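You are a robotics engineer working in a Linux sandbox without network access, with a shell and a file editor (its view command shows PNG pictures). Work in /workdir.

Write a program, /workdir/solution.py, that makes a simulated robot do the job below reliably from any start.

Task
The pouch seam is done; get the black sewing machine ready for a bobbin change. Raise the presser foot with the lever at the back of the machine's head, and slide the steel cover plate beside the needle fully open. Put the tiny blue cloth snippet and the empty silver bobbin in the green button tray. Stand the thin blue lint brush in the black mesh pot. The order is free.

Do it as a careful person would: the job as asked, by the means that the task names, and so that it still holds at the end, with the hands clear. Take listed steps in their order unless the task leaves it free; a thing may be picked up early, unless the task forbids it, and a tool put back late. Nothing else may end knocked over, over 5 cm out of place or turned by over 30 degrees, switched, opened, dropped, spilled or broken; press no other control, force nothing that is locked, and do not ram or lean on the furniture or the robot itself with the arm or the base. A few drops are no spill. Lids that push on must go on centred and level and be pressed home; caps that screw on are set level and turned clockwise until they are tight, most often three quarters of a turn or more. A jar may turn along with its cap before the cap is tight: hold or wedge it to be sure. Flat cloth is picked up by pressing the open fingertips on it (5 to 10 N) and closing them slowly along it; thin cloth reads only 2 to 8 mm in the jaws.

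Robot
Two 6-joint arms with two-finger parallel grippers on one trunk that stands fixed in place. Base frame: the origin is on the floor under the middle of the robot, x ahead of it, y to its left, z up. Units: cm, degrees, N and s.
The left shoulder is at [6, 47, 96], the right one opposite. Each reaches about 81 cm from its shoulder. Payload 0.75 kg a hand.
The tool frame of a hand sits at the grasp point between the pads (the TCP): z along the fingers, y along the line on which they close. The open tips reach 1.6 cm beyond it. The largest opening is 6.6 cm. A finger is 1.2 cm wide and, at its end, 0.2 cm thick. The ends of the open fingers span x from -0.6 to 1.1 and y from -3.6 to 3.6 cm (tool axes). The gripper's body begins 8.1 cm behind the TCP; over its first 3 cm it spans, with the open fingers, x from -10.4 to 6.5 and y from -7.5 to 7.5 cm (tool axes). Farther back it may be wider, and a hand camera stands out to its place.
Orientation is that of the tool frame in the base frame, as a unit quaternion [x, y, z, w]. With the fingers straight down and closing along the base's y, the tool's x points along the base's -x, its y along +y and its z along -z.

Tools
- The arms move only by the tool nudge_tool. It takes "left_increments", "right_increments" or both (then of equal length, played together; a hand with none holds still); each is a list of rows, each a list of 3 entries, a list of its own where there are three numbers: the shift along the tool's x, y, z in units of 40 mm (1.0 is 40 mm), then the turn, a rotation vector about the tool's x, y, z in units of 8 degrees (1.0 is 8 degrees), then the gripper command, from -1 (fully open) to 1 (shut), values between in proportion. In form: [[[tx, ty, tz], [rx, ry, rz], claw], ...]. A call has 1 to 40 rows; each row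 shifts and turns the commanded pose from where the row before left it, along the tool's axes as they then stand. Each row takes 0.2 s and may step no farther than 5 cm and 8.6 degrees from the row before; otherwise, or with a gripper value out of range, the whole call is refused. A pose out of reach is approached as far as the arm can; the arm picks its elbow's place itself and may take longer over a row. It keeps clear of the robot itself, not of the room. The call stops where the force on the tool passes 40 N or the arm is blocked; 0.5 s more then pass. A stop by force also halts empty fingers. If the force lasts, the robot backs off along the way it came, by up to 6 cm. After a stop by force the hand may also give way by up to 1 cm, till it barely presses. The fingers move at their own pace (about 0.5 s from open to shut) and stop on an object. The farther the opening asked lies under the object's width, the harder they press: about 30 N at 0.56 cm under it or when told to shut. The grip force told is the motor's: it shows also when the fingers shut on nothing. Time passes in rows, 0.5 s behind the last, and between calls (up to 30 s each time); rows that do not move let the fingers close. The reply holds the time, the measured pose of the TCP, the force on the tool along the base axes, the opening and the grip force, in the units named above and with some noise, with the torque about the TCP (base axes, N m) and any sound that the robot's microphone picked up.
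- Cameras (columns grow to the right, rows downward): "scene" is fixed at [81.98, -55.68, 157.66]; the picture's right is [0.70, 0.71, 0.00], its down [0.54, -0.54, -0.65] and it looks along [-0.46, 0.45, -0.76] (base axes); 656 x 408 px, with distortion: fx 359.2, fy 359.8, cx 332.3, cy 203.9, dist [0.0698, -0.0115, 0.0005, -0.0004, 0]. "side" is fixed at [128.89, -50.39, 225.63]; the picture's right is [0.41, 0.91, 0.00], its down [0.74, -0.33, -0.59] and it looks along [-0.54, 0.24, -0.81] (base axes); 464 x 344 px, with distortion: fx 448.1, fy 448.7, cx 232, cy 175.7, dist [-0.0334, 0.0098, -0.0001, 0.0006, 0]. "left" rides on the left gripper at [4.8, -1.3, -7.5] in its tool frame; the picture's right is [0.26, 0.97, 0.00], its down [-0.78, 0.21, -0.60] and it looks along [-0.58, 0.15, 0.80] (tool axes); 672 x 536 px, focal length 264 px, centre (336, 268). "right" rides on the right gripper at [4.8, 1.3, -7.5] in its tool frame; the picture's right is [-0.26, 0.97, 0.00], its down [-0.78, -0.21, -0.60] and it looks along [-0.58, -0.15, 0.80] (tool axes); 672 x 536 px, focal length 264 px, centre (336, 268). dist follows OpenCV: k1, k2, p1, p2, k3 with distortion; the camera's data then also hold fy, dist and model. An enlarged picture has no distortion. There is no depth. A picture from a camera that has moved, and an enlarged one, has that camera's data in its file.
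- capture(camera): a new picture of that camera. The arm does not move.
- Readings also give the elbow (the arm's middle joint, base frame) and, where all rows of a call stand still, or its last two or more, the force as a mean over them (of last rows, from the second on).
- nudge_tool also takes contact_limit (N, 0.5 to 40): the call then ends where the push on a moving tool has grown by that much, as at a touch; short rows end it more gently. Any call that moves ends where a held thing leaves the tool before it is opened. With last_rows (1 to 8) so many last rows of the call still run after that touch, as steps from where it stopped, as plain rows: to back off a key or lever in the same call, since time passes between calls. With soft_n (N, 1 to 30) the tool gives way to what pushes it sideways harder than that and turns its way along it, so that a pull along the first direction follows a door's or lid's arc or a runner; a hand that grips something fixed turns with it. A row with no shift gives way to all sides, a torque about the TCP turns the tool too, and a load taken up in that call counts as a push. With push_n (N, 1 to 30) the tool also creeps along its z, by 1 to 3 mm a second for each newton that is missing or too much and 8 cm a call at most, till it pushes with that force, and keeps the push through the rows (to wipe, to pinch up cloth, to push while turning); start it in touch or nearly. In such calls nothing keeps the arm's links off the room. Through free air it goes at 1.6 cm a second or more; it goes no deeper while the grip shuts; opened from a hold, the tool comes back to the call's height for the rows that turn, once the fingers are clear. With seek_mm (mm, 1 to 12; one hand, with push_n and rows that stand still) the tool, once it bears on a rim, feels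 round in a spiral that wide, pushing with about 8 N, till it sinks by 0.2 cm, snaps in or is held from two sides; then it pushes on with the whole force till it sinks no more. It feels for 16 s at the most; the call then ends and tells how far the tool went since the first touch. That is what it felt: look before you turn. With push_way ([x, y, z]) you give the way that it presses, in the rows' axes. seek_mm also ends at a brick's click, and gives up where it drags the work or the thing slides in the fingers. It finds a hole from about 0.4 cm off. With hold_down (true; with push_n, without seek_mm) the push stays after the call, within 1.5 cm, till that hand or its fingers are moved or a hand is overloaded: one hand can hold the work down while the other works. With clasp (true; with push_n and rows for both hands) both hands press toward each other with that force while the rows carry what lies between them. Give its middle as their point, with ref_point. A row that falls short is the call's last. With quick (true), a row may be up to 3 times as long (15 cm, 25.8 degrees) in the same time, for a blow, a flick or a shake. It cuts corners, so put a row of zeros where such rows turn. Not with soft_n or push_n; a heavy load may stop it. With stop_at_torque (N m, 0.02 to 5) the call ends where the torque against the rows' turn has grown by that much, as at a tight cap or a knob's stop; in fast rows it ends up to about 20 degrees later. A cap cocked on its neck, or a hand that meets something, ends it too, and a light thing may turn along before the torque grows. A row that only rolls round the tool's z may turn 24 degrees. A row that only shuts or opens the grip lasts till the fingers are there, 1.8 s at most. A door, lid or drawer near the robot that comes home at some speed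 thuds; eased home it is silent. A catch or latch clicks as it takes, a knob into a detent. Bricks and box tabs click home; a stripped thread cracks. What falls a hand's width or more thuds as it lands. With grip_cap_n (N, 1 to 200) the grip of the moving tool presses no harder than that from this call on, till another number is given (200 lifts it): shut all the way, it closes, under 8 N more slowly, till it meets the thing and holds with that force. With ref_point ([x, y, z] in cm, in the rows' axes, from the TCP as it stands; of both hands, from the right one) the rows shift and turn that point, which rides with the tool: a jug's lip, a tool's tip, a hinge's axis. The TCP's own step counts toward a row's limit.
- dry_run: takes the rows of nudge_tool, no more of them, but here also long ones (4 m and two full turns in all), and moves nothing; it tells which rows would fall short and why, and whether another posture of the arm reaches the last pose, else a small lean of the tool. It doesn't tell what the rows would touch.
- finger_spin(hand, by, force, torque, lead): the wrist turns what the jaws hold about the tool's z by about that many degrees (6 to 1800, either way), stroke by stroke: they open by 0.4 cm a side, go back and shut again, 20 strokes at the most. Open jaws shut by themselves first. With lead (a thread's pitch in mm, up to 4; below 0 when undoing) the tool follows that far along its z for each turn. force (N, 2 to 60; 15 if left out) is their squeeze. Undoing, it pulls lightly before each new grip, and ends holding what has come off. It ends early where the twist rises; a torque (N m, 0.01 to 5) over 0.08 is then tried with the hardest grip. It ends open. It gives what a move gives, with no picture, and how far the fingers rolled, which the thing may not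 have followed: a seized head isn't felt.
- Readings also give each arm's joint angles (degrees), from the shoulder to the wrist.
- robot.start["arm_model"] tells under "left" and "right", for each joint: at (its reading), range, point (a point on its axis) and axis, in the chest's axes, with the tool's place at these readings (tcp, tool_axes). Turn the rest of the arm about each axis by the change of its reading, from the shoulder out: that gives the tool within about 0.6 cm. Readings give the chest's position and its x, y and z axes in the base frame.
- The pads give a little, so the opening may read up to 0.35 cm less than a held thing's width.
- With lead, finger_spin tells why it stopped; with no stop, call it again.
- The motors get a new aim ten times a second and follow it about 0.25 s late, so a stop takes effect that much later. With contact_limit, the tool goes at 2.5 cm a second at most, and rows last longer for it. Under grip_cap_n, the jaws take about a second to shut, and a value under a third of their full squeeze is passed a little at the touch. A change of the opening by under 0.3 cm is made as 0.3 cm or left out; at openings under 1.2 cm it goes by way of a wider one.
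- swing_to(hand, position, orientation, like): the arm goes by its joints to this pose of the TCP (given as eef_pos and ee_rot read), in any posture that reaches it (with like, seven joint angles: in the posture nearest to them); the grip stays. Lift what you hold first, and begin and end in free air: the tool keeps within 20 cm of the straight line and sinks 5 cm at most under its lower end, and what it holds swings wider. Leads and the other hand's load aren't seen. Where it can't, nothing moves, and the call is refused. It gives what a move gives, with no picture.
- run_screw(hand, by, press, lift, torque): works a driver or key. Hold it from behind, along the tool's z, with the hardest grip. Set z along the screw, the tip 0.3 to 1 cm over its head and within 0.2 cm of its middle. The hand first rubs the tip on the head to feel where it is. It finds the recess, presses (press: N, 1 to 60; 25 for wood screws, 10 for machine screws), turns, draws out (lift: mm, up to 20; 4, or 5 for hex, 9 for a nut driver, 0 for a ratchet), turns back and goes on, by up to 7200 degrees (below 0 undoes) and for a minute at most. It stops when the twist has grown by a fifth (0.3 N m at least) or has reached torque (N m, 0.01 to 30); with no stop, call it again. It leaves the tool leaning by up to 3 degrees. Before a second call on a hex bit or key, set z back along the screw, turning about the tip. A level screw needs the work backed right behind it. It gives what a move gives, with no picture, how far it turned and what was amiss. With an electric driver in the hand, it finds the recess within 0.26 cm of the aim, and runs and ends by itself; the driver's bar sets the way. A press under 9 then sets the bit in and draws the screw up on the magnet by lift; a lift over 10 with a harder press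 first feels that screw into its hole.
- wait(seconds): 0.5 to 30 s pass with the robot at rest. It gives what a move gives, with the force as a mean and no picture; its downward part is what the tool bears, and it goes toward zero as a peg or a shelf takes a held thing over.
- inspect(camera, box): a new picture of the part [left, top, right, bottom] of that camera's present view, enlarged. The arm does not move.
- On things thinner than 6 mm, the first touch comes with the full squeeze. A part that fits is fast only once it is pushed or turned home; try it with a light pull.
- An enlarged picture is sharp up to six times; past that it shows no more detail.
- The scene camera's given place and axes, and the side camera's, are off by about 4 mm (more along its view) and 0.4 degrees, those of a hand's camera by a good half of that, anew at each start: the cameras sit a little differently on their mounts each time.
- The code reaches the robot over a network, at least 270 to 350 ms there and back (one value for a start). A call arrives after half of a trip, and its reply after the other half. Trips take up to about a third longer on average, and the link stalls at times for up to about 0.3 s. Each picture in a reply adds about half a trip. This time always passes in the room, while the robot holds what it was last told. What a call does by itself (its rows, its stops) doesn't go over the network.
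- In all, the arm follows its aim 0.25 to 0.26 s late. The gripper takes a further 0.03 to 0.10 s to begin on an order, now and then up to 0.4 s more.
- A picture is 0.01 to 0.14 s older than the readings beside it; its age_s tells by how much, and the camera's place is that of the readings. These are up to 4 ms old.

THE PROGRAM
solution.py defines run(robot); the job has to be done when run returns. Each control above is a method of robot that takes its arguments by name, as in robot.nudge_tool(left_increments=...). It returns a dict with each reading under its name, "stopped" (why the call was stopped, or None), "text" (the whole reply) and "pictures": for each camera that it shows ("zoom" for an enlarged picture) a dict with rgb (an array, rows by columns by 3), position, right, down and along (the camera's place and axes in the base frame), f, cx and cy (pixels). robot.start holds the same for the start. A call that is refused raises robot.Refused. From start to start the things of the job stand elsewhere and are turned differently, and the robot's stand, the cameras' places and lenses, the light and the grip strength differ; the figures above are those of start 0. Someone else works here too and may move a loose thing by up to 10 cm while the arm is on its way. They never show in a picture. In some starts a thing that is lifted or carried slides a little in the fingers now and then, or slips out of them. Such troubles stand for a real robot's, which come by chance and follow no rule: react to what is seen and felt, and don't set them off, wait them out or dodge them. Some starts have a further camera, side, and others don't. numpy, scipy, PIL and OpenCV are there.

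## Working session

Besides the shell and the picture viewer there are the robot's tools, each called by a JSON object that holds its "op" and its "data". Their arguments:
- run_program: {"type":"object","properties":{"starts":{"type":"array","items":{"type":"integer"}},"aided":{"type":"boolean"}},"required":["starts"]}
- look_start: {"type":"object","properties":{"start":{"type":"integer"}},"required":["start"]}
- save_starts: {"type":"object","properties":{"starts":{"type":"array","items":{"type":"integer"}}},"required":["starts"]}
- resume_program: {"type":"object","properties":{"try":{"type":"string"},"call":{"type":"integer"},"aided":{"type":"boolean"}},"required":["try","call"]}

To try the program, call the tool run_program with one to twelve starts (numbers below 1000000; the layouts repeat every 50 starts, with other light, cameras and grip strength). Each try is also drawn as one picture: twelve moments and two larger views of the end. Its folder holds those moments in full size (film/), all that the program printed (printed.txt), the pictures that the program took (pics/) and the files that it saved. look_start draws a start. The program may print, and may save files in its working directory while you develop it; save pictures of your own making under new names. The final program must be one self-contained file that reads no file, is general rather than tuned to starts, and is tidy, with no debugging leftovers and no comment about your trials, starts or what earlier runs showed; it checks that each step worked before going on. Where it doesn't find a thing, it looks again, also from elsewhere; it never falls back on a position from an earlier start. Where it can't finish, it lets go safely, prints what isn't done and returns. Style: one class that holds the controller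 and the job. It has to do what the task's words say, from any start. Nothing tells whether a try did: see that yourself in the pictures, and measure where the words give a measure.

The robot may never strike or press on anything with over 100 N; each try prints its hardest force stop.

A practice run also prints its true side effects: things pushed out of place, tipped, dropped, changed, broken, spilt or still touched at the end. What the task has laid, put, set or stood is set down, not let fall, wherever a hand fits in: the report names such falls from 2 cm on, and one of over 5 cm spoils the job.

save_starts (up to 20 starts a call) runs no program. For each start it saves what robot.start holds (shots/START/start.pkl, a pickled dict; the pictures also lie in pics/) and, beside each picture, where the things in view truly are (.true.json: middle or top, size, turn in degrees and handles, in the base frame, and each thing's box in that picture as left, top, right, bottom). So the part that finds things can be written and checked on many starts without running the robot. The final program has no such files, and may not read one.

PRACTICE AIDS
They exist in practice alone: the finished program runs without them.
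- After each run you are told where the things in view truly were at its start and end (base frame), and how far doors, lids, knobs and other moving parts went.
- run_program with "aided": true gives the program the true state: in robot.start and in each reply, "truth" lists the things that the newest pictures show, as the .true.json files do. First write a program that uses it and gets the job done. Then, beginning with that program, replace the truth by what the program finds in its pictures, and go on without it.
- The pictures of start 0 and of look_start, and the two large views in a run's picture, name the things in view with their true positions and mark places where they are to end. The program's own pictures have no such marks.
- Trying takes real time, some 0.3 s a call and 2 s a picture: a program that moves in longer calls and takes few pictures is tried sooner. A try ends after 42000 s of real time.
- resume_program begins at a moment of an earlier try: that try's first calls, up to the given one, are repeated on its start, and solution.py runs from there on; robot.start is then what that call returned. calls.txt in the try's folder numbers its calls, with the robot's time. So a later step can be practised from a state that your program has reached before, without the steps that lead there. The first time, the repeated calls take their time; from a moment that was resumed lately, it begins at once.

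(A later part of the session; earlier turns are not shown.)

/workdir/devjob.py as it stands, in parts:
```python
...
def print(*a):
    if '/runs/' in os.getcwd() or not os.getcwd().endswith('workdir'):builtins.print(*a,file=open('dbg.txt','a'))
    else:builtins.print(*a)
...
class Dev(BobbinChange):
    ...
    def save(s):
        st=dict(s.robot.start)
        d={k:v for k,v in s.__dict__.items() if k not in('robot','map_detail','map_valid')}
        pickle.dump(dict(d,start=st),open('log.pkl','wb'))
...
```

{"op": "run_program", "data": {"starts": [407,411,417,424,429,437]}}

```text
start 407: the program ran to its end; ended at 456 s after 210 calls; force stops 0; side effects: none; picture: runs/048_start407/film.png
truly, at the start (base frame, cm): presser foot lever middle [34.9, 20.3, 83.9], turned to -0.0 degrees (shut 0.0, open 80.0); slide plate middle [40.0, 15.6, 75.9], slid to 0.0 (shut 0.0, open 5.2); cloth snippet middle [37.2, -2.9, 76.0], its own corners [[37.8, -3.7, 75.8], [37.5, -1.6, 75.8], [36.7, -1.5, 76.0], [36.8, -4.0, 76.2]], 100% lying open; button tray middle [51.2, 2.0, 77.2], turned 100.0 degrees; empty bobbin middle [48.0, -20.8, 76.4], turned 92.0 degrees; lint brush middle [53.2, -12.6, 76.2], turned -44.0 degrees; pen pot middle [51.2, -32.2, 80.7], turned 30.0 degrees; foot pressure screw middle [38.2, 20.4, 95.6], turned to 0.0 degrees (shut -180.0, open 180.0); thread take-up lever middle [40.0, 18.7, 92.0], slid to -0.0 (shut -3.5, open 1.2); thread tension dial middle [38.1, 17.8, 86.1], turned to 0.0 degrees (shut -120.0, open 120.0); needle bar middle [39.6, 20.1, 86.5], slid to 0.77 (shut -0.3, open 2.9); presser foot middle [38.4, 20.0, 81.6], slid to -0.0 (shut 0.0, open 1.0); navy thread spool middle [40.0, 41.8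, 96.8], turned 90.0 degrees; pink bobbin middle [34.0, -29.4, 76.4], turned 90.0 degrees; table leaf middle [42.9, -15.1, 74.9], turned to -0.0 degrees (shut 0.0, open 119.0); bobbin winder lever middle [36.9, 46.2, 95.4], turned to 0.0 degrees (shut 0.0, open 50.0)
truly, at the end (base frame, cm): presser foot lever middle [33.0, 20.3, 88.2], turned to 80.0 degrees (shut 0.0, open 80.0); slide plate middle [40.0, 10.4, 75.9], slid to 5.2 (shut 0.0, open 5.2); cloth snippet middle [52.2, 3.3, 76.8], its own corners [[52.0, 3.0, 77.2], [52.3, 4.0, 77.2], [52.2, 4.4, 76.4], [52.6, 2.6, 76.4]], 43% lying open; button tray middle [51.2, 2.0, 77.2], turned 100.0 degrees; empty bobbin middle [50.0, 1.8, 77.2], turned 139.0 degrees; lint brush middle [51.9, -33.1, 82.7], turned -64.0 degrees; pen pot middle [51.2, -32.2, 80.7], turned 30.0 degrees; hand crank middle [40.0, 59.8, 95.6], turned to -0.0 degrees (shut 0.0, open 360.0); bobbin winder lever middle [36.9, 46.2, 95.4], turned to 0.0 degrees (shut 0.0, open 50.0); pink thread spool middle [29.5, 83.0, 77.9], turned 90.0 degrees; hand wheel middle [40.0, 51.9, 90.3], turned to -0.0 degrees (shut 0.0, open 360.0); pink bobbin middle [34.0, -29.4, 76.4], turned 90.0 degrees; black thread spool middle [27.9, 92.4, 77.9], turned 90.0 degrees; winder spindle middle [41.2, 45.8, 95.0], turned to 0.0 degrees (shut 0.0, open 360.0); white thread spool middle [32.2, 89.4, 77.9], turned 90.0 degrees; navy thread spool middle [40.0, 41.8, 96.8], turned 90.0 degrees
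truly, parts that move: presser foot lever turns from 0 (shut) to 80 (open) degrees: -0 at the start, -0 to 80 on the way, 80 at the end; slide plate slides from 0 (shut) to 52 (open) mm: 0 at the start, 0 to 52 on the way, 52 at the end; foot pressure screw turns from -180 (shut) to 180 (open) degrees: 0 at the start, 0 to 0 on the way, 0 at the end; thread take-up lever slides from -35 (shut) to 12 (open) mm: -0 at the start, -0 to -0 on the way, -0 at the end; thread tension dial turns from -120 (shut) to 120 (open) degrees: 0 at the start, 0 to 0 on the way, 0 at the end; needle bar slides from -3 (shut) to 29 (open) mm: 7.7 at the start, 7.7 to 7.7 on the way, 7.7 at the end; presser foot slides from 0 (shut) to 10 (open) mm: -0 at the start, -0 to 8.3 on the way, 8.3 at the end; table leaf turns from 0 (shut) to 119 (open) degrees: -0 at the start, -0 to -0 on the way, -0 at the end
All done.

start 411: the program ran to its end; ended at 418 s after 208 calls; force stops 0; side effects: none; picture: runs/048_start411/film.png
truly, at the start (base frame, cm): presser foot lever middle [34.9, 20.3, 83.9], turned to -0.0 degrees (shut 0.0, open 80.0); slide plate middle [40.0, 15.6, 75.9], slid to 0.0 (shut 0.0, open 5.2); cloth snippet middle [37.2, -2.9, 76.0], its own corners [[37.8, -3.7, 75.8], [37.5, -1.6, 75.8], [36.7, -1.5, 76.0], [36.8, -4.0, 76.2]], 100% lying open; button tray middle [51.3, 2.4, 77.2], turned 21.0 degrees; empty bobbin middle [57.1, -8.4, 76.4], turned -142.0 degrees; lint brush middle [36.1, -14.9, 76.2], turned -51.0 degrees; pen pot middle [43.5, -33.2, 80.7], turned 128.0 degrees; foot pressure screw middle [38.2, 20.4, 95.6], turned to 0.0 degrees (shut -180.0, open 180.0); thread take-up lever middle [40.0, 18.7, 92.0], slid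 to -0.0 (shut -3.5, open 1.2); thread tension dial middle [38.1, 17.8, 86.1], turned to 0.0 degrees (shut -120.0, open 120.0); needle bar middle [39.6, 20.1, 86.5], slid to 0.77 (shut -0.3, open 2.9); presser foot middle [38.4, 20.0, 81.6], slid to -0.0 (shut 0.0, open 1.0); pink bobbin middle [30.8, -25.0, 76.4], turned 90.0 degrees; table leaf middle [42.9, -15.1, 74.9], turned to -0.0 degrees (shut 0.0, open 119.0); button middle [49.4, -1.5, 76.4], turned 16.0 degrees; button middle [48.5, 0.8, 76.5], turned 127.0 degrees
truly, at the end (base frame, cm): presser foot lever middle [33.0, 20.3, 88.2], turned to 80.0 degrees (shut 0.0, open 80.0); slide plate middle [40.0, 10.4, 75.9], slid to 5.2 (shut 0.0, open 5.2); cloth snippet middle [53.1, 7.3, 76.8], its own corners [[53.0, 7.9, 76.5], [52.5, 7.2, 76.4], [52.2, 6.5, 76.9], [54.1, 7.4, 76.4]], 81% lying open; button tray middle [51.3, 2.4, 77.2], turned 21.0 degrees; empty bobbin middle [50.5, 1.8, 77.2], turned -144.0 degrees; lint brush middle [43.6, -33.6, 83.7], turned 122.0 degrees; pen pot middle [43.5, -33.2, 80.7], turned 127.0 degrees; hand crank middle [40.0, 59.8, 95.6], turned to -0.0 degrees (shut 0.0, open 360.0); pink thread spool middle [29.5, 83.0, 77.9], turned 90.0 degrees; bobbin winder lever middle [36.9, 46.2, 95.4], turned to 0.0 degrees (shut 0.0, open 50.0); hand wheel middle [40.0, 51.9, 90.3], turned to -0.0 degrees (shut 0.0, open 360.0); pink bobbin middle [30.8, -25.0, 76.4], turned 90.0 degrees; black thread spool middle [27.9, 92.4, 77.9], turned 90.0 degrees; white thread spool middle [32.2, 89.4, 77.9], turned 90.0 degrees; winder spindle middle [41.2, 45.8, 95.0], turned to 0.0 degrees (shut 0.0, open 360.0); navy thread spool middle [40.0, 41.8, 96.8], turned 90.0 degrees
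truly, parts that move: presser foot lever turns from 0 (shut) to 80 (open) degrees: -0 at the start, -0 to 80 on the way, 80 at the end; slide plate slides from 0 (shut) to 52 (open) mm: 0 at the start, 0 to 52 on the way, 52 at the end; foot pressure screw turns from -180 (shut) to 180 (open) degrees: 0 at the start, 0 to 0 on the way, 0 at the end; thread take-up lever slides from -35 (shut) to 12 (open) mm: -0 at the start, -0 to -0 on the way, -0 at the end; thread tension dial turns from -120 (shut) to 120 (open) degrees: 0 at the start, 0 to 0 on the way, 0 at the end; needle bar slides from -3 (shut) to 29 (open) mm: 7.7 at the start, 7.7 to 7.7 on the way, 7.7 at the end; presser foot slides from 0 (shut) to 10 (open) mm: -0 at the start, -0 to 8.3 on the way, 8.3 at the end; table leaf turns from 0 (shut) to 119 (open) degrees: -0 at the start, -0 to -0 on the way, -0 at the end
All done.

start 417: the program ran to its end; ended at 455 s after 222 calls; force stops 1, the hardest at 40 N; side effects: none; picture: runs/048_start417/film.png
truly, at the start (base frame, cm): presser foot lever middle [39.9, 15.3, 83.9], turned to -0.0 degrees (shut 0.0, open 80.0); slide plate middle [45.0, 10.6, 75.9], slid to 0.0 (shut 0.0, open 5.2); cloth snippet middle [42.2, -7.9, 76.0], its own corners [[42.8, -8.7, 75.8], [42.5, -6.6, 75.8], [41.7, -6.5, 76.0], [41.8, -9.0, 76.2]], 100% lying open; button tray middle [52.0, -4.6, 77.1], turned 86.0 degrees; empty bobbin middle [62.8, -23.7, 76.4], turned -105.0 degrees; lint brush middle [42.0, -19.4, 76.2], turned 148.0 degrees; pen pot middle [61.5, -33.7, 80.7], turned -113.0 degrees; foot pressure screw middle [43.2, 15.4, 95.6], turned to 0.0 degrees (shut -180.0, open 180.0); thread take-up lever middle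 [45.0, 13.7, 92.0], slid to -0.0 (shut -3.5, open 1.2); thread tension dial middle [43.1, 12.8, 86.1], turned to 0.0 degrees (shut -120.0, open 120.0); needle bar middle [44.6, 15.1, 86.5], slid to 0.77 (shut -0.3, open 2.9); presser foot middle [43.4, 15.0, 81.6], slid to -0.0 (shut 0.0, open 1.0); navy thread spool middle [45.0, 36.8, 96.8], turned 90.0 degrees; pink bobbin middle [39.0, -34.7, 76.4], turned 90.0 degrees; table leaf middle [47.9, -20.1, 74.9], turned to -0.0 degrees (shut 0.0, open 119.0); bobbin winder lever middle [41.9, 41.2, 95.4], turned to 0.0 degrees (shut 0.0, open 50.0)
truly, at the end (base frame, cm): presser foot lever middle [38.0, 15.3, 88.2], turned to 80.0 degrees (shut 0.0, open 80.0); slide plate middle [45.0, 5.4, 75.9], slid to 5.2 (shut 0.0, open 5.2); cloth snippet middle [52.2, -4.6, 76.9], its own corners [[52.7, -4.3, 76.7], [52.3, -4.2, 76.8], [51.5, -4.3, 76.4], [52.5, -5.4, 76.6]], 74% lying open; button tray middle [52.0, -4.6, 77.1], turned 86.0 degrees; empty bobbin middle [54.0, -4.4, 77.1], turned -49.0 degrees; lint brush middle [61.4, -33.5, 83.7], turned 138.0 degrees; pen pot middle [61.5, -33.7, 80.7], turned -113.0 degrees; hand crank middle [45.0, 54.8, 95.6], turned to -0.0 degrees (shut 0.0, open 360.0); pink bobbin middle [39.0, -34.7, 76.4], turned 90.0 degrees; black thread spool middle [32.9, 87.4, 77.9], turned 90.0 degrees; white thread spool middle [37.2, 84.4, 77.9], turned 90.0 degrees; bobbin winder lever middle [41.9, 41.2, 95.4], turned to 0.0 degrees (shut 0.0, open 50.0)
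truly, parts that move: presser foot lever turns from 0 (shut) to 80 (open) degrees: -0 at the start, -0 to 80 on the way, 80 at the end; slide plate slides from 0 (shut) to 52 (open) mm: 0 at the start, 0 to 52 on the way, 52 at the end; foot pressure screw turns from -180 (shut) to 180 (open) degrees: 0 at the start, 0 to 0 on the way, 0 at the end; thread take-up lever slides from -35 (shut) to 12 (open) mm: -0 at the start, -0 to -0 on the way, -0 at the end; thread tension dial turns from -120 (shut) to 120 (open) degrees: 0 at the start, 0 to 0 on the way, 0 at the end; needle bar slides from -3 (shut) to 29 (open) mm: 7.7 at the start, 7.7 to 7.7 on the way, 7.7 at the end; presser foot slides from 0 (shut) to 10 (open) mm: -0 at the start, -0 to 8.3 on the way, 8.3 at the end; table leaf turns from 0 (shut) to 119 (open) degrees: -0 at the start, -0 to -0 on the way, -0 at the end
All done.

start 424: the program ran to its end; ended at 422 s after 198 calls; force stops 0; side effects: none; picture: runs/048_start424/film.png
truly, at the start (base frame, cm): presser foot lever middle [34.9, 25.3, 83.9], turned to -0.0 degrees (shut 0.0, open 80.0); slide plate middle [40.0, 20.6, 75.9], slid to 0.0 (shut 0.0, open 5.2); cloth snippet middle [37.2, 2.1, 76.0], its own corners [[37.8, 1.3, 75.8], [37.5, 3.4, 75.8], [36.7, 3.5, 76.0], [36.8, 1.0, 76.2]], 100% lying open; button tray middle [48.8, 7.9, 77.2], turned -13.0 degrees; empty bobbin middle [57.9, -5.7, 76.4], turned 118.0 degrees; lint brush middle [41.0, -10.2, 76.2], turned -150.0 degrees; pen pot middle [56.4, -15.0, 80.7], turned -34.0 degrees; foot pressure screw middle [38.2, 25.4, 95.6], turned to 0.0 degrees (shut -180.0, open 180.0); thread take-up lever middle [40.0, 23.7, 92.0], slid to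 -0.0 (shut -3.5, open 1.2); needle bar middle [39.6, 25.1, 86.5], slid to 0.77 (shut -0.3, open 2.9); navy thread spool middle [40.0, 46.8, 96.8], turned 90.0 degrees; thread tension dial middle [38.1, 22.8, 86.1], turned to 0.0 degrees (shut -120.0, open 120.0); presser foot middle [38.4, 25.0, 81.6], slid to -0.0 (shut 0.0, open 1.0); winder spindle middle [41.2, 50.8, 95.0], turned to 0.0 degrees (shut 0.0, open 360.0); bobbin winder lever middle [36.9, 51.2, 95.4], turned to 0.0 degrees (shut 0.0, open 50.0); pink bobbin middle [29.9, -20.0, 76.4], turned 90.0 degrees
truly, at the end (base frame, cm): presser foot lever middle [33.0, 25.3, 88.2], turned to 80.0 degrees (shut 0.0, open 80.0); slide plate middle [40.0, 15.4, 75.9], slid to 5.2 (shut 0.0, open 5.2); button tray middle [48.8, 7.9, 77.2], turned -13.0 degrees; empty bobbin middle [49.2, 10.1, 77.2], turned -171.0 degrees; lint brush middle [57.5, -15.0, 82.6], turned -20.0 degrees; pen pot middle [56.4, -15.0, 80.7], turned -34.0 degrees; hand crank middle [40.0, 64.8, 95.6], turned to -0.0 degrees (shut 0.0, open 360.0); bobbin winder lever middle [36.9, 51.2, 95.4], turned to 0.0 degrees (shut 0.0, open 50.0); hand wheel middle [40.0, 56.9, 90.3], turned to -0.0 degrees (shut 0.0, open 360.0); winder spindle middle [41.2, 50.8, 95.0], turned to 0.0 degrees (shut 0.0, open 360.0); navy thread spool middle [40.0, 46.8, 96.8], turned 90.0 degrees; pink thread spool middle [29.5, 88.0, 77.9], turned 90.0 degrees
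truly, parts that move: presser foot lever turns from 0 (shut) to 80 (open) degrees: -0 at the start, -0 to 80 on the way, 80 at the end; slide plate slides from 0 (shut) to 52 (open) mm: 0 at the start, 0 to 52 on the way, 52 at the end; foot pressure screw turns from -180 (shut) to 180 (open) degrees: 0 at the start, 0 to 0 on the way, 0 at the end; thread take-up lever slides from -35 (shut) to 12 (open) mm: -0 at the start, -0 to -0 on the way, -0 at the end; needle bar slides from -3 (shut) to 29 (open) mm: 7.7 at the start, 7.7 to 7.7 on the way, 7.7 at the end; thread tension dial turns from -120 (shut) to 120 (open) degrees: 0 at the start, 0 to 0 on the way, 0 at the end; presser foot slides from 0 (shut) to 10 (open) mm: -0 at the start, -0 to 8.3 on the way, 8.3 at the end; winder spindle turns from 0 (shut) to 360 (open) degrees: 0 at the start, 0 to 0 on the way, 0 at the end
All done.

start 429: the program ran to its end; ended at 420 s after 202 calls; force stops 0; side effects: none; picture: runs/048_start429/film.png
truly, at the start (base frame, cm): presser foot lever middle [34.9, 20.3, 83.9], turned to -0.0 degrees (shut 0.0, open 80.0); slide plate middle [40.0, 15.6, 75.9], slid to 0.0 (shut 0.0, open 5.2); cloth snippet middle [37.2, -2.9, 76.0], its own corners [[37.8, -3.7, 75.8], [37.5, -1.6, 75.8], [36.7, -1.5, 76.0], [36.8, -4.0, 76.2]], 100% lying open; button tray middle [46.4, -2.3, 77.1], turned -169.0 degrees; empty bobbin middle [50.0, -12.0, 76.4], turned 109.0 degrees; lint brush middle [33.6, -18.5, 76.2], turned 18.0 degrees; pen pot middle [56.4, -25.6, 80.7], turned 160.0 degrees; foot pressure screw middle [38.2, 20.4, 95.6], turned to 0.0 degrees (shut -180.0, open 180.0); thread take-up lever middle [40.0, 18.7, 92.0],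 slid to -0.0 (shut -3.5, open 1.2); thread tension dial middle [38.1, 17.8, 86.1], turned to 0.0 degrees (shut -120.0, open 120.0); needle bar middle [39.6, 20.1, 86.5], slid to 0.77 (shut -0.3, open 2.9); presser foot middle [38.4, 20.0, 81.6], slid to -0.0 (shut 0.0, open 1.0); navy thread spool middle [40.0, 41.8, 96.8], turned 90.0 degrees; button middle [43.9, -5.4, 76.4], turned 122.0 degrees; table leaf middle [42.9, -15.1, 74.9], turned to -0.0 degrees (shut 0.0, open 119.0); button middle [44.8, -2.2, 76.4], turned 11.0 degrees
truly, at the end (base frame, cm): presser foot lever middle [33.0, 20.3, 88.2], turned to 80.0 degrees (shut 0.0, open 80.0); slide plate middle [40.0, 10.4, 75.9], slid to 5.2 (shut 0.0, open 5.2); cloth snippet middle [46.1, -2.4, 76.7], its own corners [[46.9, -2.1, 76.6], [45.5, -2.2, 76.2], [44.8, -2.1, 76.8], [46.7, -3.1, 76.2]], 86% lying open; button tray middle [46.4, -2.3, 77.1], turned -169.0 degrees; empty bobbin middle [48.5, -2.0, 77.1], turned 30.0 degrees; lint brush middle [56.8, -25.4, 83.7], turned -83.0 degrees; pen pot middle [56.4, -25.6, 80.7], turned 160.0 degrees; hand crank middle [40.0, 59.8, 95.6], turned to -0.0 degrees (shut 0.0, open 360.0); bobbin winder lever middle [36.9, 46.2, 95.4], turned to 0.0 degrees (shut 0.0, open 50.0); pink thread spool middle [29.5, 83.0, 77.9], turned 90.0 degrees; pink bobbin middle [34.0, -29.2, 76.4], turned 90.0 degrees; hand wheel middle [40.0, 51.9, 90.3], turned to -0.0 degrees (shut 0.0, open 360.0); black thread spool middle [27.9, 92.4, 77.9], turned 90.0 degrees; winder spindle middle [41.2, 45.8, 95.0], turned to 0.0 degrees (shut 0.0, open 360.0); white thread spool middle [32.2, 89.4, 77.9], turned 90.0 degrees; navy thread spool middle [40.0, 41.8, 96.8], turned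 90.0 degrees
truly, parts that move: presser foot lever turns from 0 (shut) to 80 (open) degrees: -0 at the start, -0 to 80 on the way, 80 at the end; slide plate slides from 0 (shut) to 52 (open) mm: 0 at the start, 0 to 52 on the way, 52 at the end; foot pressure screw turns from -180 (shut) to 180 (open) degrees: 0 at the start, 0 to 0 on the way, 0 at the end; thread take-up lever slides from -35 (shut) to 12 (open) mm: -0 at the start, -0 to -0 on the way, -0 at the end; thread tension dial turns from -120 (shut) to 120 (open) degrees: 0 at the start, 0 to 0 on the way, 0 at the end; needle bar slides from -3 (shut) to 29 (open) mm: 7.7 at the start, 7.7 to 7.7 on the way, 7.7 at the end; presser foot slides from 0 (shut) to 10 (open) mm: -0 at the start, -0 to 8.3 on the way, 8.3 at the end; table leaf turns from 0 (shut) to 119 (open) degrees: -0 at the start, -0 to -0 on the way, -0 at the end
All done.

start 437: the program ran to its end; ended at 467 s after 216 calls; force stops 0; side effects: none; picture: runs/048_start437/film.png
truly, at the start (base frame, cm): presser foot lever middle [39.9, 15.3, 83.9], turned to -0.0 degrees (shut 0.0, open 80.0); slide plate middle [45.0, 10.6, 75.9], slid to 0.0 (shut 0.0, open 5.2); cloth snippet middle [42.2, -7.9, 76.0], its own corners [[42.8, -8.7, 75.8], [42.5, -6.6, 75.8], [41.7, -6.5, 76.0], [41.8, -9.0, 76.2]], 100% lying open; button tray middle [55.3, -3.5, 77.1], turned -48.0 degrees; empty bobbin middle [45.6, -15.9, 76.4], turned 106.0 degrees; lint brush middle [38.7, -14.2, 76.2], turned 107.0 degrees; pen pot middle [54.4, -23.6, 80.7], turned 51.0 degrees; foot pressure screw middle [43.2, 15.4, 95.6], turned to 0.0 degrees (shut -180.0, open 180.0); thread take-up lever middle [45.0,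 13.7, 92.0], slid to -0.0 (shut -3.5, open 1.2); thread tension dial middle [43.1, 12.8, 86.1], turned to 0.0 degrees (shut -120.0, open 120.0); needle bar middle [44.6, 15.1, 86.5], slid to 0.77 (shut -0.3, open 2.9); presser foot middle [43.4, 15.0, 81.6], slid to -0.0 (shut 0.0, open 1.0); navy thread spool middle [45.0, 36.8, 96.8], turned 90.0 degrees; bobbin winder lever middle [41.9, 41.2, 95.4], turned to 0.0 degrees (shut 0.0, open 50.0); winder spindle middle [46.2, 40.8, 95.0], turned to 0.0 degrees (shut 0.0, open 360.0); button middle [51.0, -3.1, 76.4], turned -53.0 degrees
truly, at the end (base frame, cm): presser foot lever middle [38.0, 15.3, 88.2], turned to 80.0 degrees (shut 0.0, open 80.0); slide plate middle [45.0, 5.5, 75.9], slid to 5.15 (shut 0.0, open 5.2); cloth snippet middle [55.9, -3.0, 76.9], its own corners [[56.4, -2.8, 76.8], [56.0, -2.4, 76.7], [55.2, -2.5, 76.7], [55.6, -3.5, 76.5]], 63% lying open; button tray middle [55.3, -3.5, 77.1], turned -48.0 degrees; empty bobbin middle [57.9, -2.6, 77.2], turned 147.0 degrees; lint brush middle [55.3, -23.9, 83.7], turned -50.0 degrees; pen pot middle [54.4, -23.6, 80.7], turned 51.0 degrees; pink bobbin middle [34.1, -30.0, 76.4], turned 90.0 degrees; hand crank middle [45.0, 54.8, 95.6], turned to -0.0 degrees (shut 0.0, open 360.0); pink thread spool middle [34.5, 78.0, 77.9], turned 90.0 degrees; black thread spool middle [32.9, 87.4, 77.9], turned 90.0 degrees; white thread spool middle [37.2, 84.4, 77.9], turned 90.0 degrees
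truly, parts that move: presser foot lever turns from 0 (shut) to 80 (open) degrees: -0 at the start, -0 to 80 on the way, 80 at the end; slide plate slides from 0 (shut) to 52 (open) mm: 0 at the start, 0 to 52 on the way, 51.5 at the end; foot pressure screw turns from -180 (shut) to 180 (open) degrees: 0 at the start, 0 to 0 on the way, 0 at the end; thread take-up lever slides from -35 (shut) to 12 (open) mm: -0 at the start, -0 to -0 on the way, -0 at the end; thread tension dial turns from -120 (shut) to 120 (open) degrees: 0 at the start, 0 to 0 on the way, 0 at the end; needle bar slides from -3 (shut) to 29 (open) mm: 7.7 at the start, 7.7 to 7.7 on the way, 7.7 at the end; presser foot slides from 0 (shut) to 10 (open) mm: -0 at the start, -0 to 8.3 on the way, 8.3 at the end; bobbin winder lever turns from 0 (shut) to 50 (open) degrees: 0 at the start, 0 to 0 on the way, 0 at the end
All done.
```

```bash
cd /workdir && cmp solution.py final_v5.py && ls runs | tail -8 && cat sheet.py && ls runs/048_start424 runs/048_start424/pics | head -80 && cat runs/048_start424/printed.txt
```

```text
047_start38
047_start56
048_start407
048_start411
048_start417
048_start424
048_start429
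048_start437
"""sheet.py run... : right-hand pictures after the survey"""
from PIL import Image, ImageDraw
import glob,os,sys
rows=[];w,h=168,100
for r in sys.argv[1:]:
    fs=sorted(glob.glob(f'runs/{r}/pics/*_right.png')+glob.glob(f'runs/{r}/pics/*_left.png'))[16:]
    W=Image.new('RGB',(w*12,h*((len(fs)+11)//12)+6))
    for i,f in enumerate(fs):
        im=Image.open(f).convert('RGB').crop((0,0,672,400)).resize((w,h),Image.LANCZOS); ImageDraw.Draw(im).text((3,3),r[-2:]+':'+os.path.basename(f)[:5],fill='yellow'); W.paste(im,(w*(i%12),h*(i//12)))
    rows.append(W)
A=Image.new('RGB',(w*12,sum(r.height for r in rows)));y=0
for r in rows:A.paste(r,(0,y));y+=r.height
A.save('v/a.png');print(A.size)
runs/048_start424:
calls.txt
film
film.png
pics
printed.txt
solution.py

runs/048_start424/pics:
000_left.json
000_left.png
000_right.json
000_right.png
000_scene.json
000_scene.png
000_side.json
000_side.png
004_zoom.json
004_zoom.png
005_zoom.json
005_zoom.png
007_zoom.json
007_zoom.png
008_zoom.json
008_zoom.png
009_zoom.json
009_zoom.png
010_zoom.json
010_zoom.png
011_zoom.json
011_zoom.png
012_zoom.json
012_zoom.png
013_zoom.json
013_zoom.png
017_left.json
017_left.png
020_left.json
020_left.png
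023_left.json
023_left.png
026_left.json
026_left.png
028_left.json
028_left.png
031_left.json
031_left.png
034_left.json
034_left.png
039_right.json
039_right.png
042_right.json
042_right.png
045_right.json
045_right.png
048_right.json
048_right.png
051_right.json
051_right.png
054_right.json
054_right.png
057_right.json
057_right.png
112_left.json
112_left.png
120_right.json
120_right.png
123_right.json
123_right.png
126_zoom.json
126_zoom.png
127_right.json
127_right.png
129_zoom.json
129_zoom.png
130_right.json
130_right.png
135_right.json
135_right.png
143_zoom.json
All done.
```

View /workdir/runs/048_start424/film.png

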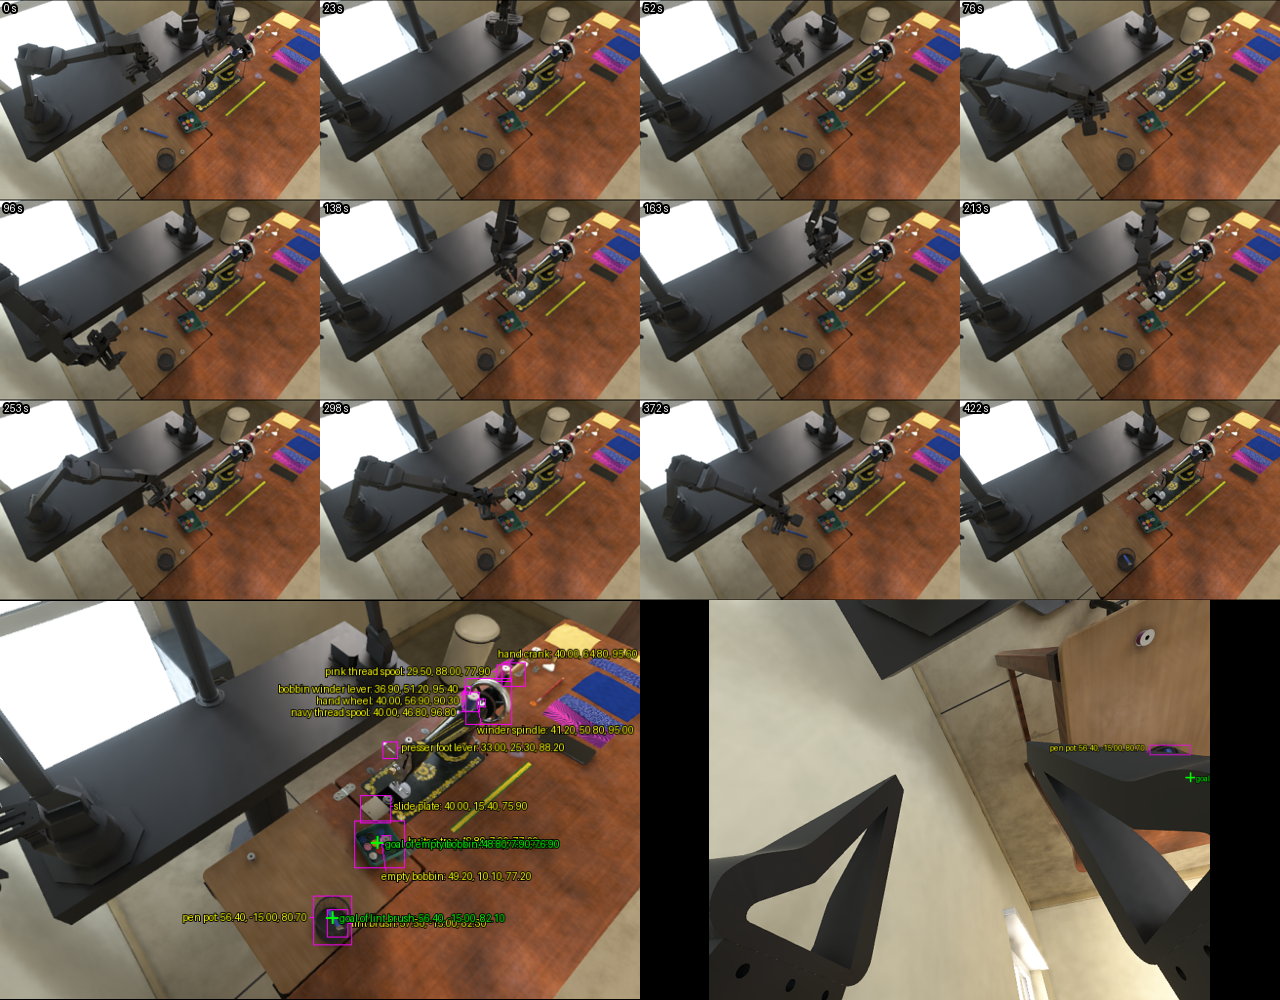

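```bash
cd /workdir && ls runs/048_start424/pics/*.png | tail -32; ls runs/048_start424/film; grep -n "stop" runs/048_start417/calls.txt | head; head -5 runs/048_start417/calls.txt; cat runs/048_start417/printed.txt
```

```text
runs/048_start424/pics/160_right.png
runs/048_start424/pics/162_right.png
runs/048_start424/pics/164_zoom.png
runs/048_start424/pics/165_right.png
runs/048_start424/pics/169_zoom.png
runs/048_start424/pics/170_right.png
runs/048_start424/pics/180_zoom.png
runs/048_start424/pics/181_right.png
runs/048_start424/pics/183_zoom.png
runs/048_start424/pics/184_right.png
runs/048_start424/pics/189_right.png
runs/048_start424/pics/192_right.png
runs/048_start424/pics/194_right.png
runs/048_start424/pics/196_zoom.png
runs/048_start424/pics/197_right.png
runs/048_start424/pics/199_zoom.png
runs/048_start424/pics/200_right.png
runs/048_start424/pics/209_zoom.png
runs/048_start424/pics/210_right.png
runs/048_start424/pics/214_zoom.png
runs/048_start424/pics/215_right.png
runs/048_start424/pics/221_right.png
runs/048_start424/pics/225_zoom.png
runs/048_start424/pics/226_zoom.png
runs/048_start424/pics/227_zoom.png
runs/048_start424/pics/228_zoom.png
runs/048_start424/pics/229_zoom.png
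runs/048_start424/pics/230_zoom.png
runs/048_start424/pics/231_zoom.png
runs/048_start424/pics/232_zoom.png
runs/048_start424/pics/233_zoom.png
runs/048_start424/pics/234_zoom.png
00_0s.png
01_23s.png
02_52s.png
03_76s.png
04_96s.png
05_138s.png
06_163s.png
07_213s.png
08_253s.png
09_298s.png
10_372s.png
11_422s.png
1 6.8 s nudge_tool
2 10.4 s nudge_tool
3 10.9 s inspect
4 11.5 s inspect
5 12.1 s inspect
All done.
```

```bash
cd /workdir && python - <<'E'
from PIL import Image, ImageDraw
import glob,os
fs=[f for f in sorted(glob.glob('runs/048_start424/pics/*.png')) if int(os.path.basename(f)[:3])>=120]
w,h=336,268
W=Image.new('RGB',(w*6,h*((len(fs)+5)//6)))
for i,f in enumerate(fs):
    im=Image.open(f).convert('RGB').resize((w,h),Image.LANCZOS); ImageDraw.Draw(im).text((3,3),os.path.basename(f),fill='yellow'); W.paste(im,(w*(i%6),h*(i//6)))
W.save('v/b.png');print(W.size)
E
```

```text
(2016, 2144)
```

View /workdir/v/b.png

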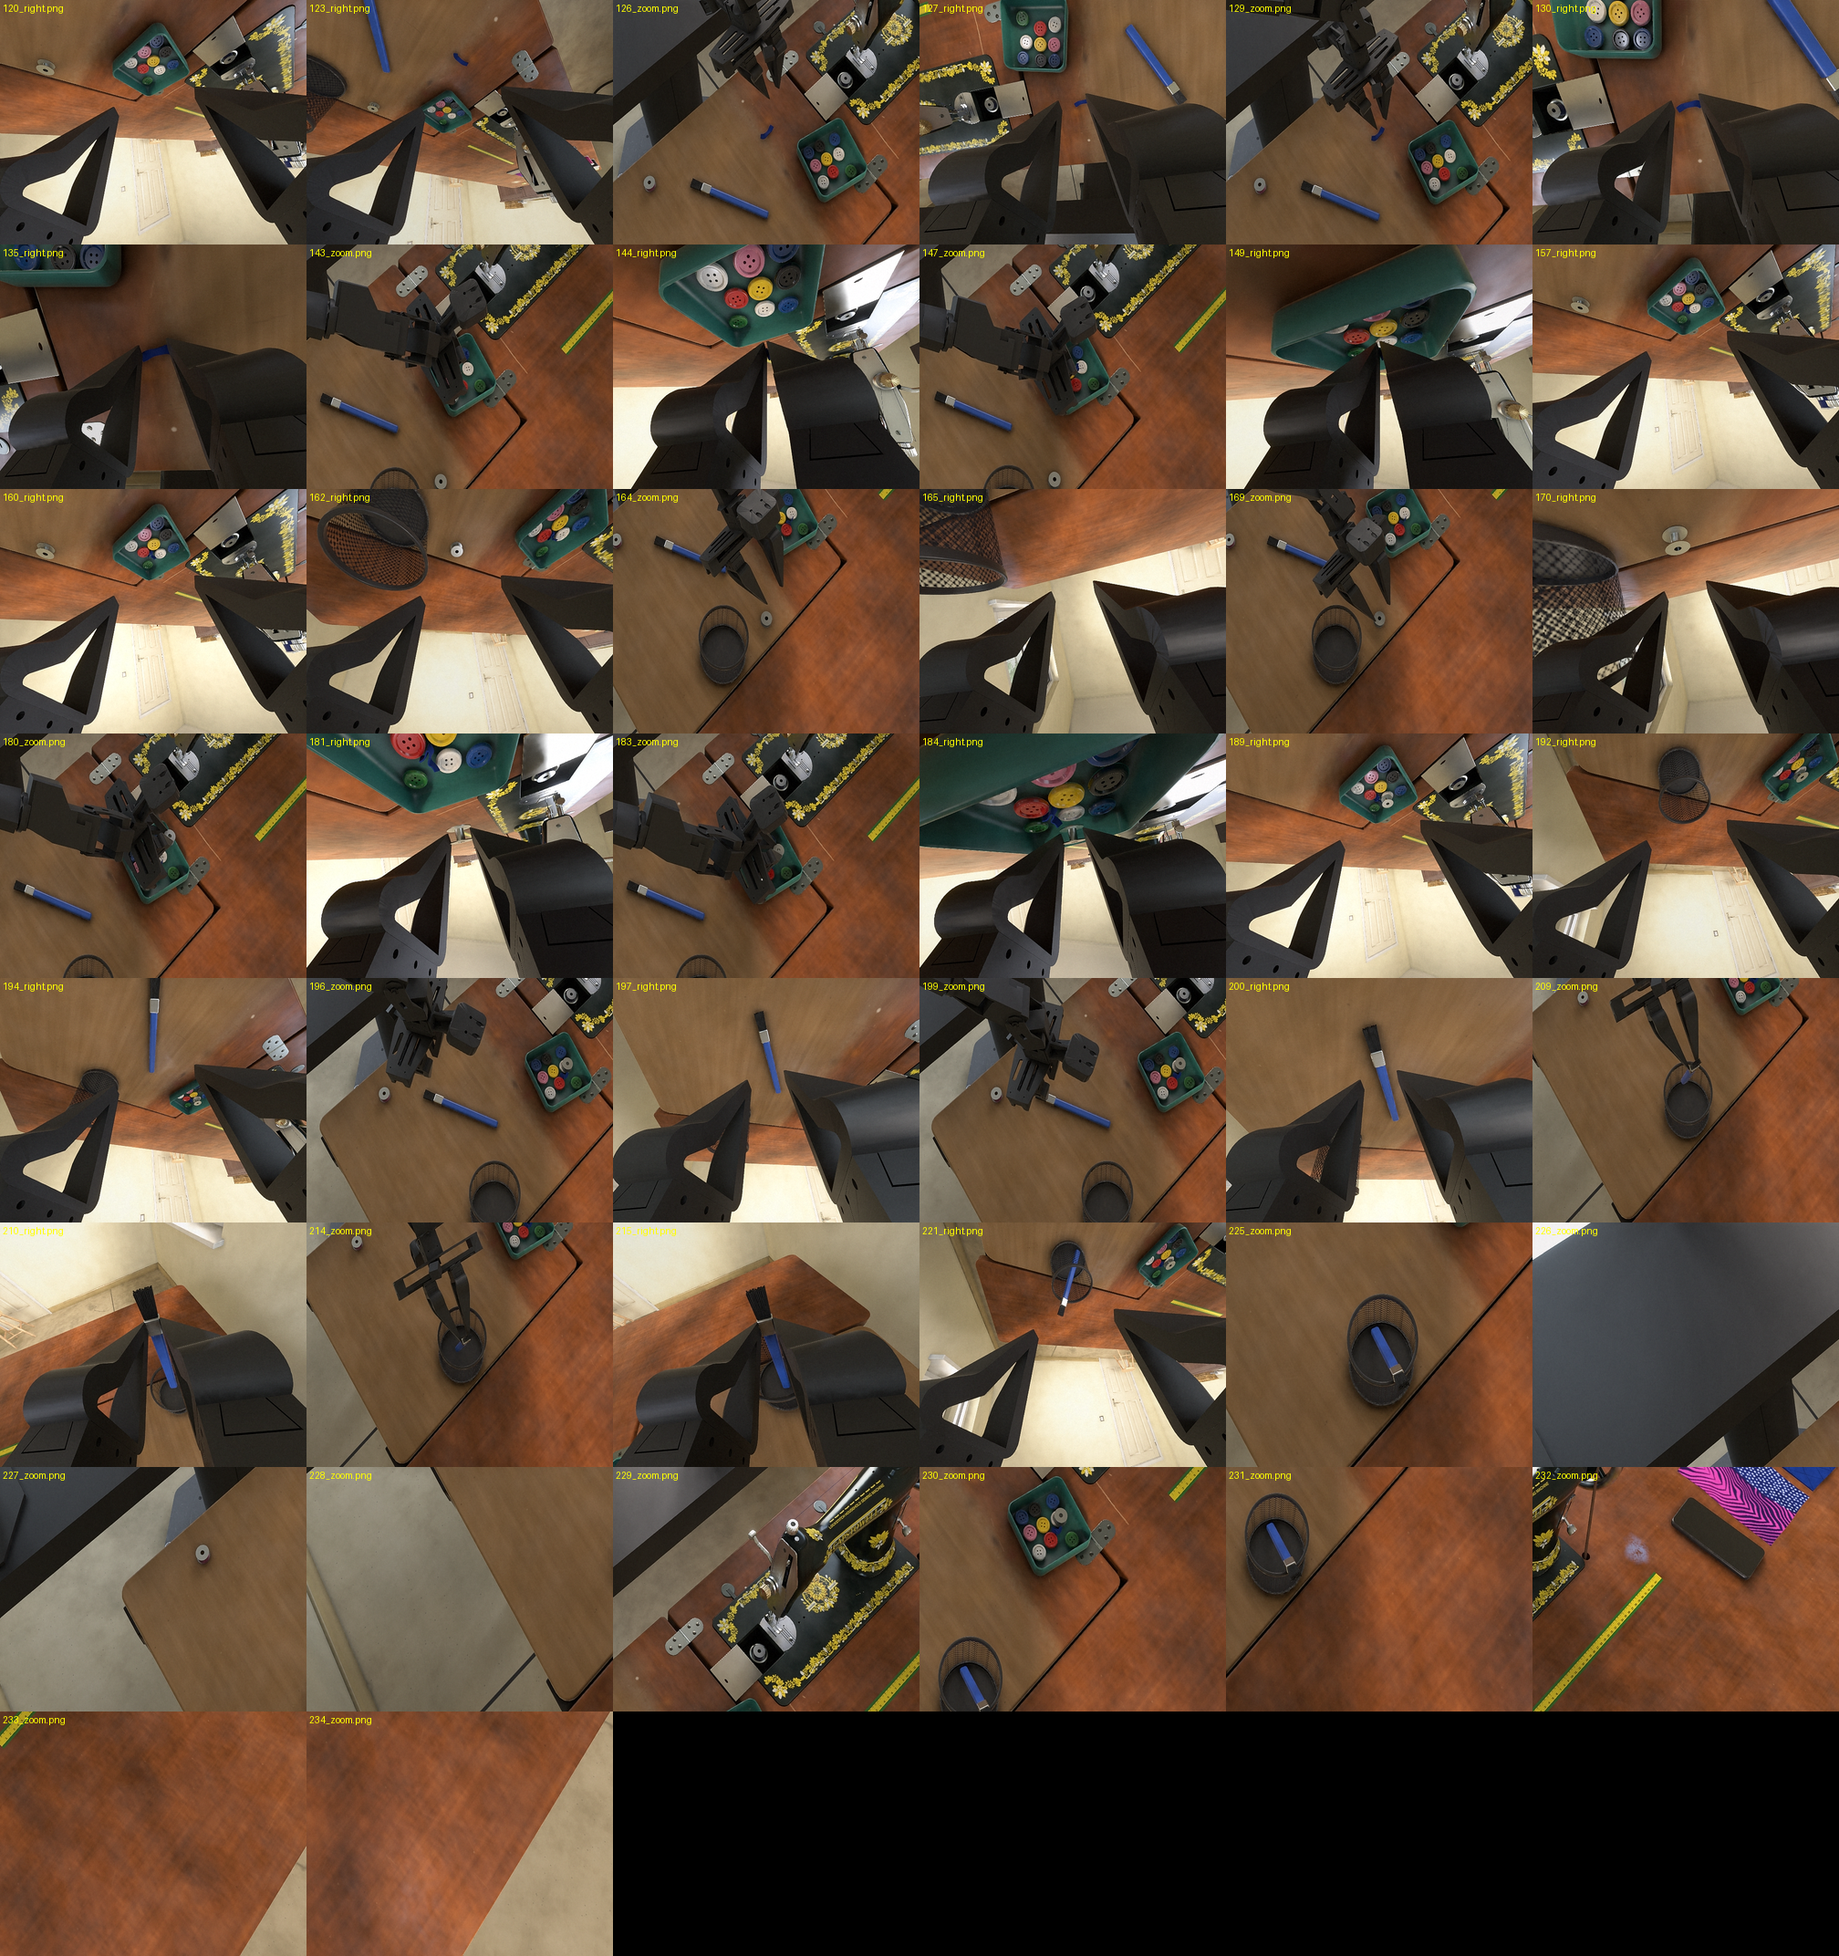

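```bash
cd /workdir && python - <<'E'
from PIL import Image, ImageDraw
P='runs/048_start424/pics/'
items=[('144_right.png',(160,0,480,240)),('181_right.png',(160,0,480,240)),('184_right.png',(160,40,480,280)),('230_zoom.png',None)]
W=Image.new('RGB',(1280,960))
for i,(f,b) in enumerate(items):
    im=Image.open(P+f).convert('RGB')
    if b is None:
        w,h=im.size; b=(int(w*.22),int(h*.05),int(w*.62),int(h*.05+w*.3))
    im=im.crop(b).resize((640,480),Image.LANCZOS); ImageDraw.Draw(im).text((3,3),f,fill='yellow'); W.paste(im,(640*(i%2),480*(i//2)))
W.save('v/b.png')
E
cat runs/048_start417/calls.txt | awk '{printf "%s:%s:%s ", $1,$2,substr($4,1,3)} END{print ""}'; cat runs/048_start417/calls.txt | awk 'NF>4' | head; ls runs/048_start417/pics/*.png | xargs -n1 basename | tr '\n' ' '
```

```text
1:6.8:nud 2:10.4:nud 3:10.9:ins 4:11.5:ins 5:12.1:ins 6:12.7:ins 7:13.3:ins 8:13.8:ins 9:14.4:ins 10:15.0:ins 11:20.6:nud 12:22.9:nud 13:23.2:cap 14:29.5:nud 15:29.8:cap 16:34.9:nud 17:35.2:cap 18:40.5:nud 19:40.8:cap 20:44.4:nud 21:44.7:cap 22:47.4:nud 23:47.8:cap 24:51.9:nud 25:52.3:cap 26:59.7:nud 27:62.2:nud 28:63.7:nud 29:64.2:cap 30:69.8:nud 31:70.2:cap 32:77.9:nud 33:78.2:cap 34:83.8:nud 35:84.1:cap 36:90.0:nud 37:90.3:cap 38:100.2:nud 39:100.5:cap 40:106.0:nud 41:106.4:cap 42:111.9:nud 43:123.7:nud 44:126.9:nud 45:129.3:nud 46:130.9:nud 47:132.0:nud 48:133.1:nud 49:134.2:nud 50:135.3:nud 51:136.5:nud 52:138.3:nud 53:140.0:nud 54:141.7:nud 55:143.3:nud 56:145.0:nud 57:146.7:nud 58:147.9:nud 59:149.2:nud 60:150.4:nud 61:151.7:nud 62:152.9:nud 63:154.7:nud 64:155.7:nud 65:157.6:nud 66:158.8:nud 67:160.1:nud 68:161.4:nud 69:163.1:nud 70:169.1:nud 71:174.0:nud 72:175.3:nud 73:176.9:nud 74:178.2:nud 75:180.2:nud 76:182.2:nud 77:184.1:nud 78:186.2:nud 79:187.9:nud 80:189.2:nud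 81:192.4:nud 82:193.8:nud 83:195.1:nud 84:197.0:nud 85:201.7:nud 86:202.9:nud 87:204.0:nud 88:204.4:cap 89:209.6:nud 90:215.2:nud 91:221.7:nud 92:223.0:nud 93:224.1:nud 94:224.5:cap 95:227.6:nud 96:228.0:cap 97:232.5:nud 98:232.8:ins 99:234.1:cap 100:236.8:nud 101:237.9:nud 102:238.2:ins 103:239.4:cap 104:241.6:nud 105:242.7:nud 106:243.7:nud 107:244.8:nud 108:245.8:nud 109:247.1:nud 110:248.2:nud 111:249.3:nud 112:251.1:nud 113:251.5:cap 114:260.5:nud 115:262.4:nud 116:263.9:nud 117:265.6:nud 118:269.3:nud 119:269.6:ins 120:270.8:cap 121:273.4:nud 122:273.7:ins 123:274.8:cap 124:276.9:nud 125:278.3:nud 126:281.2:nud 127:282.4:nud 128:284.1:nud 129:286.5:nud 130:286.8:cap 131:289.9:nud 132:290.2:cap 133:294.9:nud 134:295.3:cap 135:301.5:nud 136:301.8:ins 137:302.6:cap 138:304.9:nud 139:305.2:ins 140:306.3:cap 141:308.2:nud 142:309.4:nud 143:310.5:nud 144:311.7:nud 145:312.9:nud 146:315.0:nud 147:316.7:nud 148:317.8:nud 149:320.9:nud 150:321.3:ins 151:322.4:cap 152:324.6:nud 153:325.0:ins 154:326.2:cap 155:328.3:nud 156:329.4:nud 157:331.0:nud 158:333.2:nud 159:333.6:cap 160:339.8:nud 161:340.1:cap 162:345.4:nud 163:346.5:nud 164:346.9:cap 165:355.9:nud 166:356.3:ins 167:357.6:cap 168:360.3:nud 169:360.6:ins 170:361.8:cap 171:364.1:nud 172:365.3:nud 173:366.6:nud 174:367.9:nud 175:369.1:nud 176:370.8:nud 177:375.3:nud 178:375.7:cap 179:380.1:nud 180:380.5:cap 181:385.1:nud 182:385.5:cap 183:396.1:nud 184:396.5:ins 185:397.7:cap 186:400.4:nud 187:400.8:ins 188:402.0:cap 189:404.0:nud 190:405.0:nud 191:406.1:nud 192:407.2:nud 193:408.2:nud 194:409.5:nud 195:410.6:nud 196:411.9:nud 197:413.7:nud 198:420.6:nud 199:421.7:nud 200:422.1:ins 201:422.8:cap 202:426.4:nud 203:427.5:nud 204:427.8:ins 205:428.5:cap 206:430.1:nud 207:431.4:nud 208:433.7:nud 209:435.3:nud 210:441.4:nud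 211:441.7:cap 212:447.1:nud 213:449.8:nud 214:450.1:ins 215:450.8:ins 216:451.4:ins 217:452.0:ins 218:452.5:ins 219:453.1:ins 220:453.6:ins 221:454.2:ins 222:454.8:ins 
000_left.png 000_right.png 000_scene.png 000_side.png 004_zoom.png 005_zoom.png 006_zoom.png 008_zoom.png 009_zoom.png 010_zoom.png 011_zoom.png 012_zoom.png 016_left.png 019_left.png 022_left.png 025_left.png 027_left.png 030_left.png 032_left.png 037_right.png 040_right.png 043_right.png 046_right.png 049_right.png 052_right.png 055_right.png 112_left.png 120_right.png 123_right.png 125_zoom.png 126_right.png 129_zoom.png 130_right.png 141_right.png 148_zoom.png 149_right.png 151_zoom.png 152_right.png 160_right.png 163_right.png 165_right.png 167_zoom.png 168_right.png 170_zoom.png 172_right.png 182_zoom.png 183_right.png 186_zoom.png 187_right.png 192_right.png 195_right.png 198_right.png 200_zoom.png 201_right.png 204_zoom.png 205_right.png 213_right.png 216_right.png 218_right.png 220_zoom.png 221_right.png 224_zoom.png 225_right.png 238_zoom.png 239_right.png 242_zoom.png 243_right.png 249_right.png 253_zoom.png 254_zoom.png 255_zoom.png 256_zoom.png 257_zoom.png 258_zoom.png 259_zoom.png 260_zoom.png 261_zoom.png 
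```

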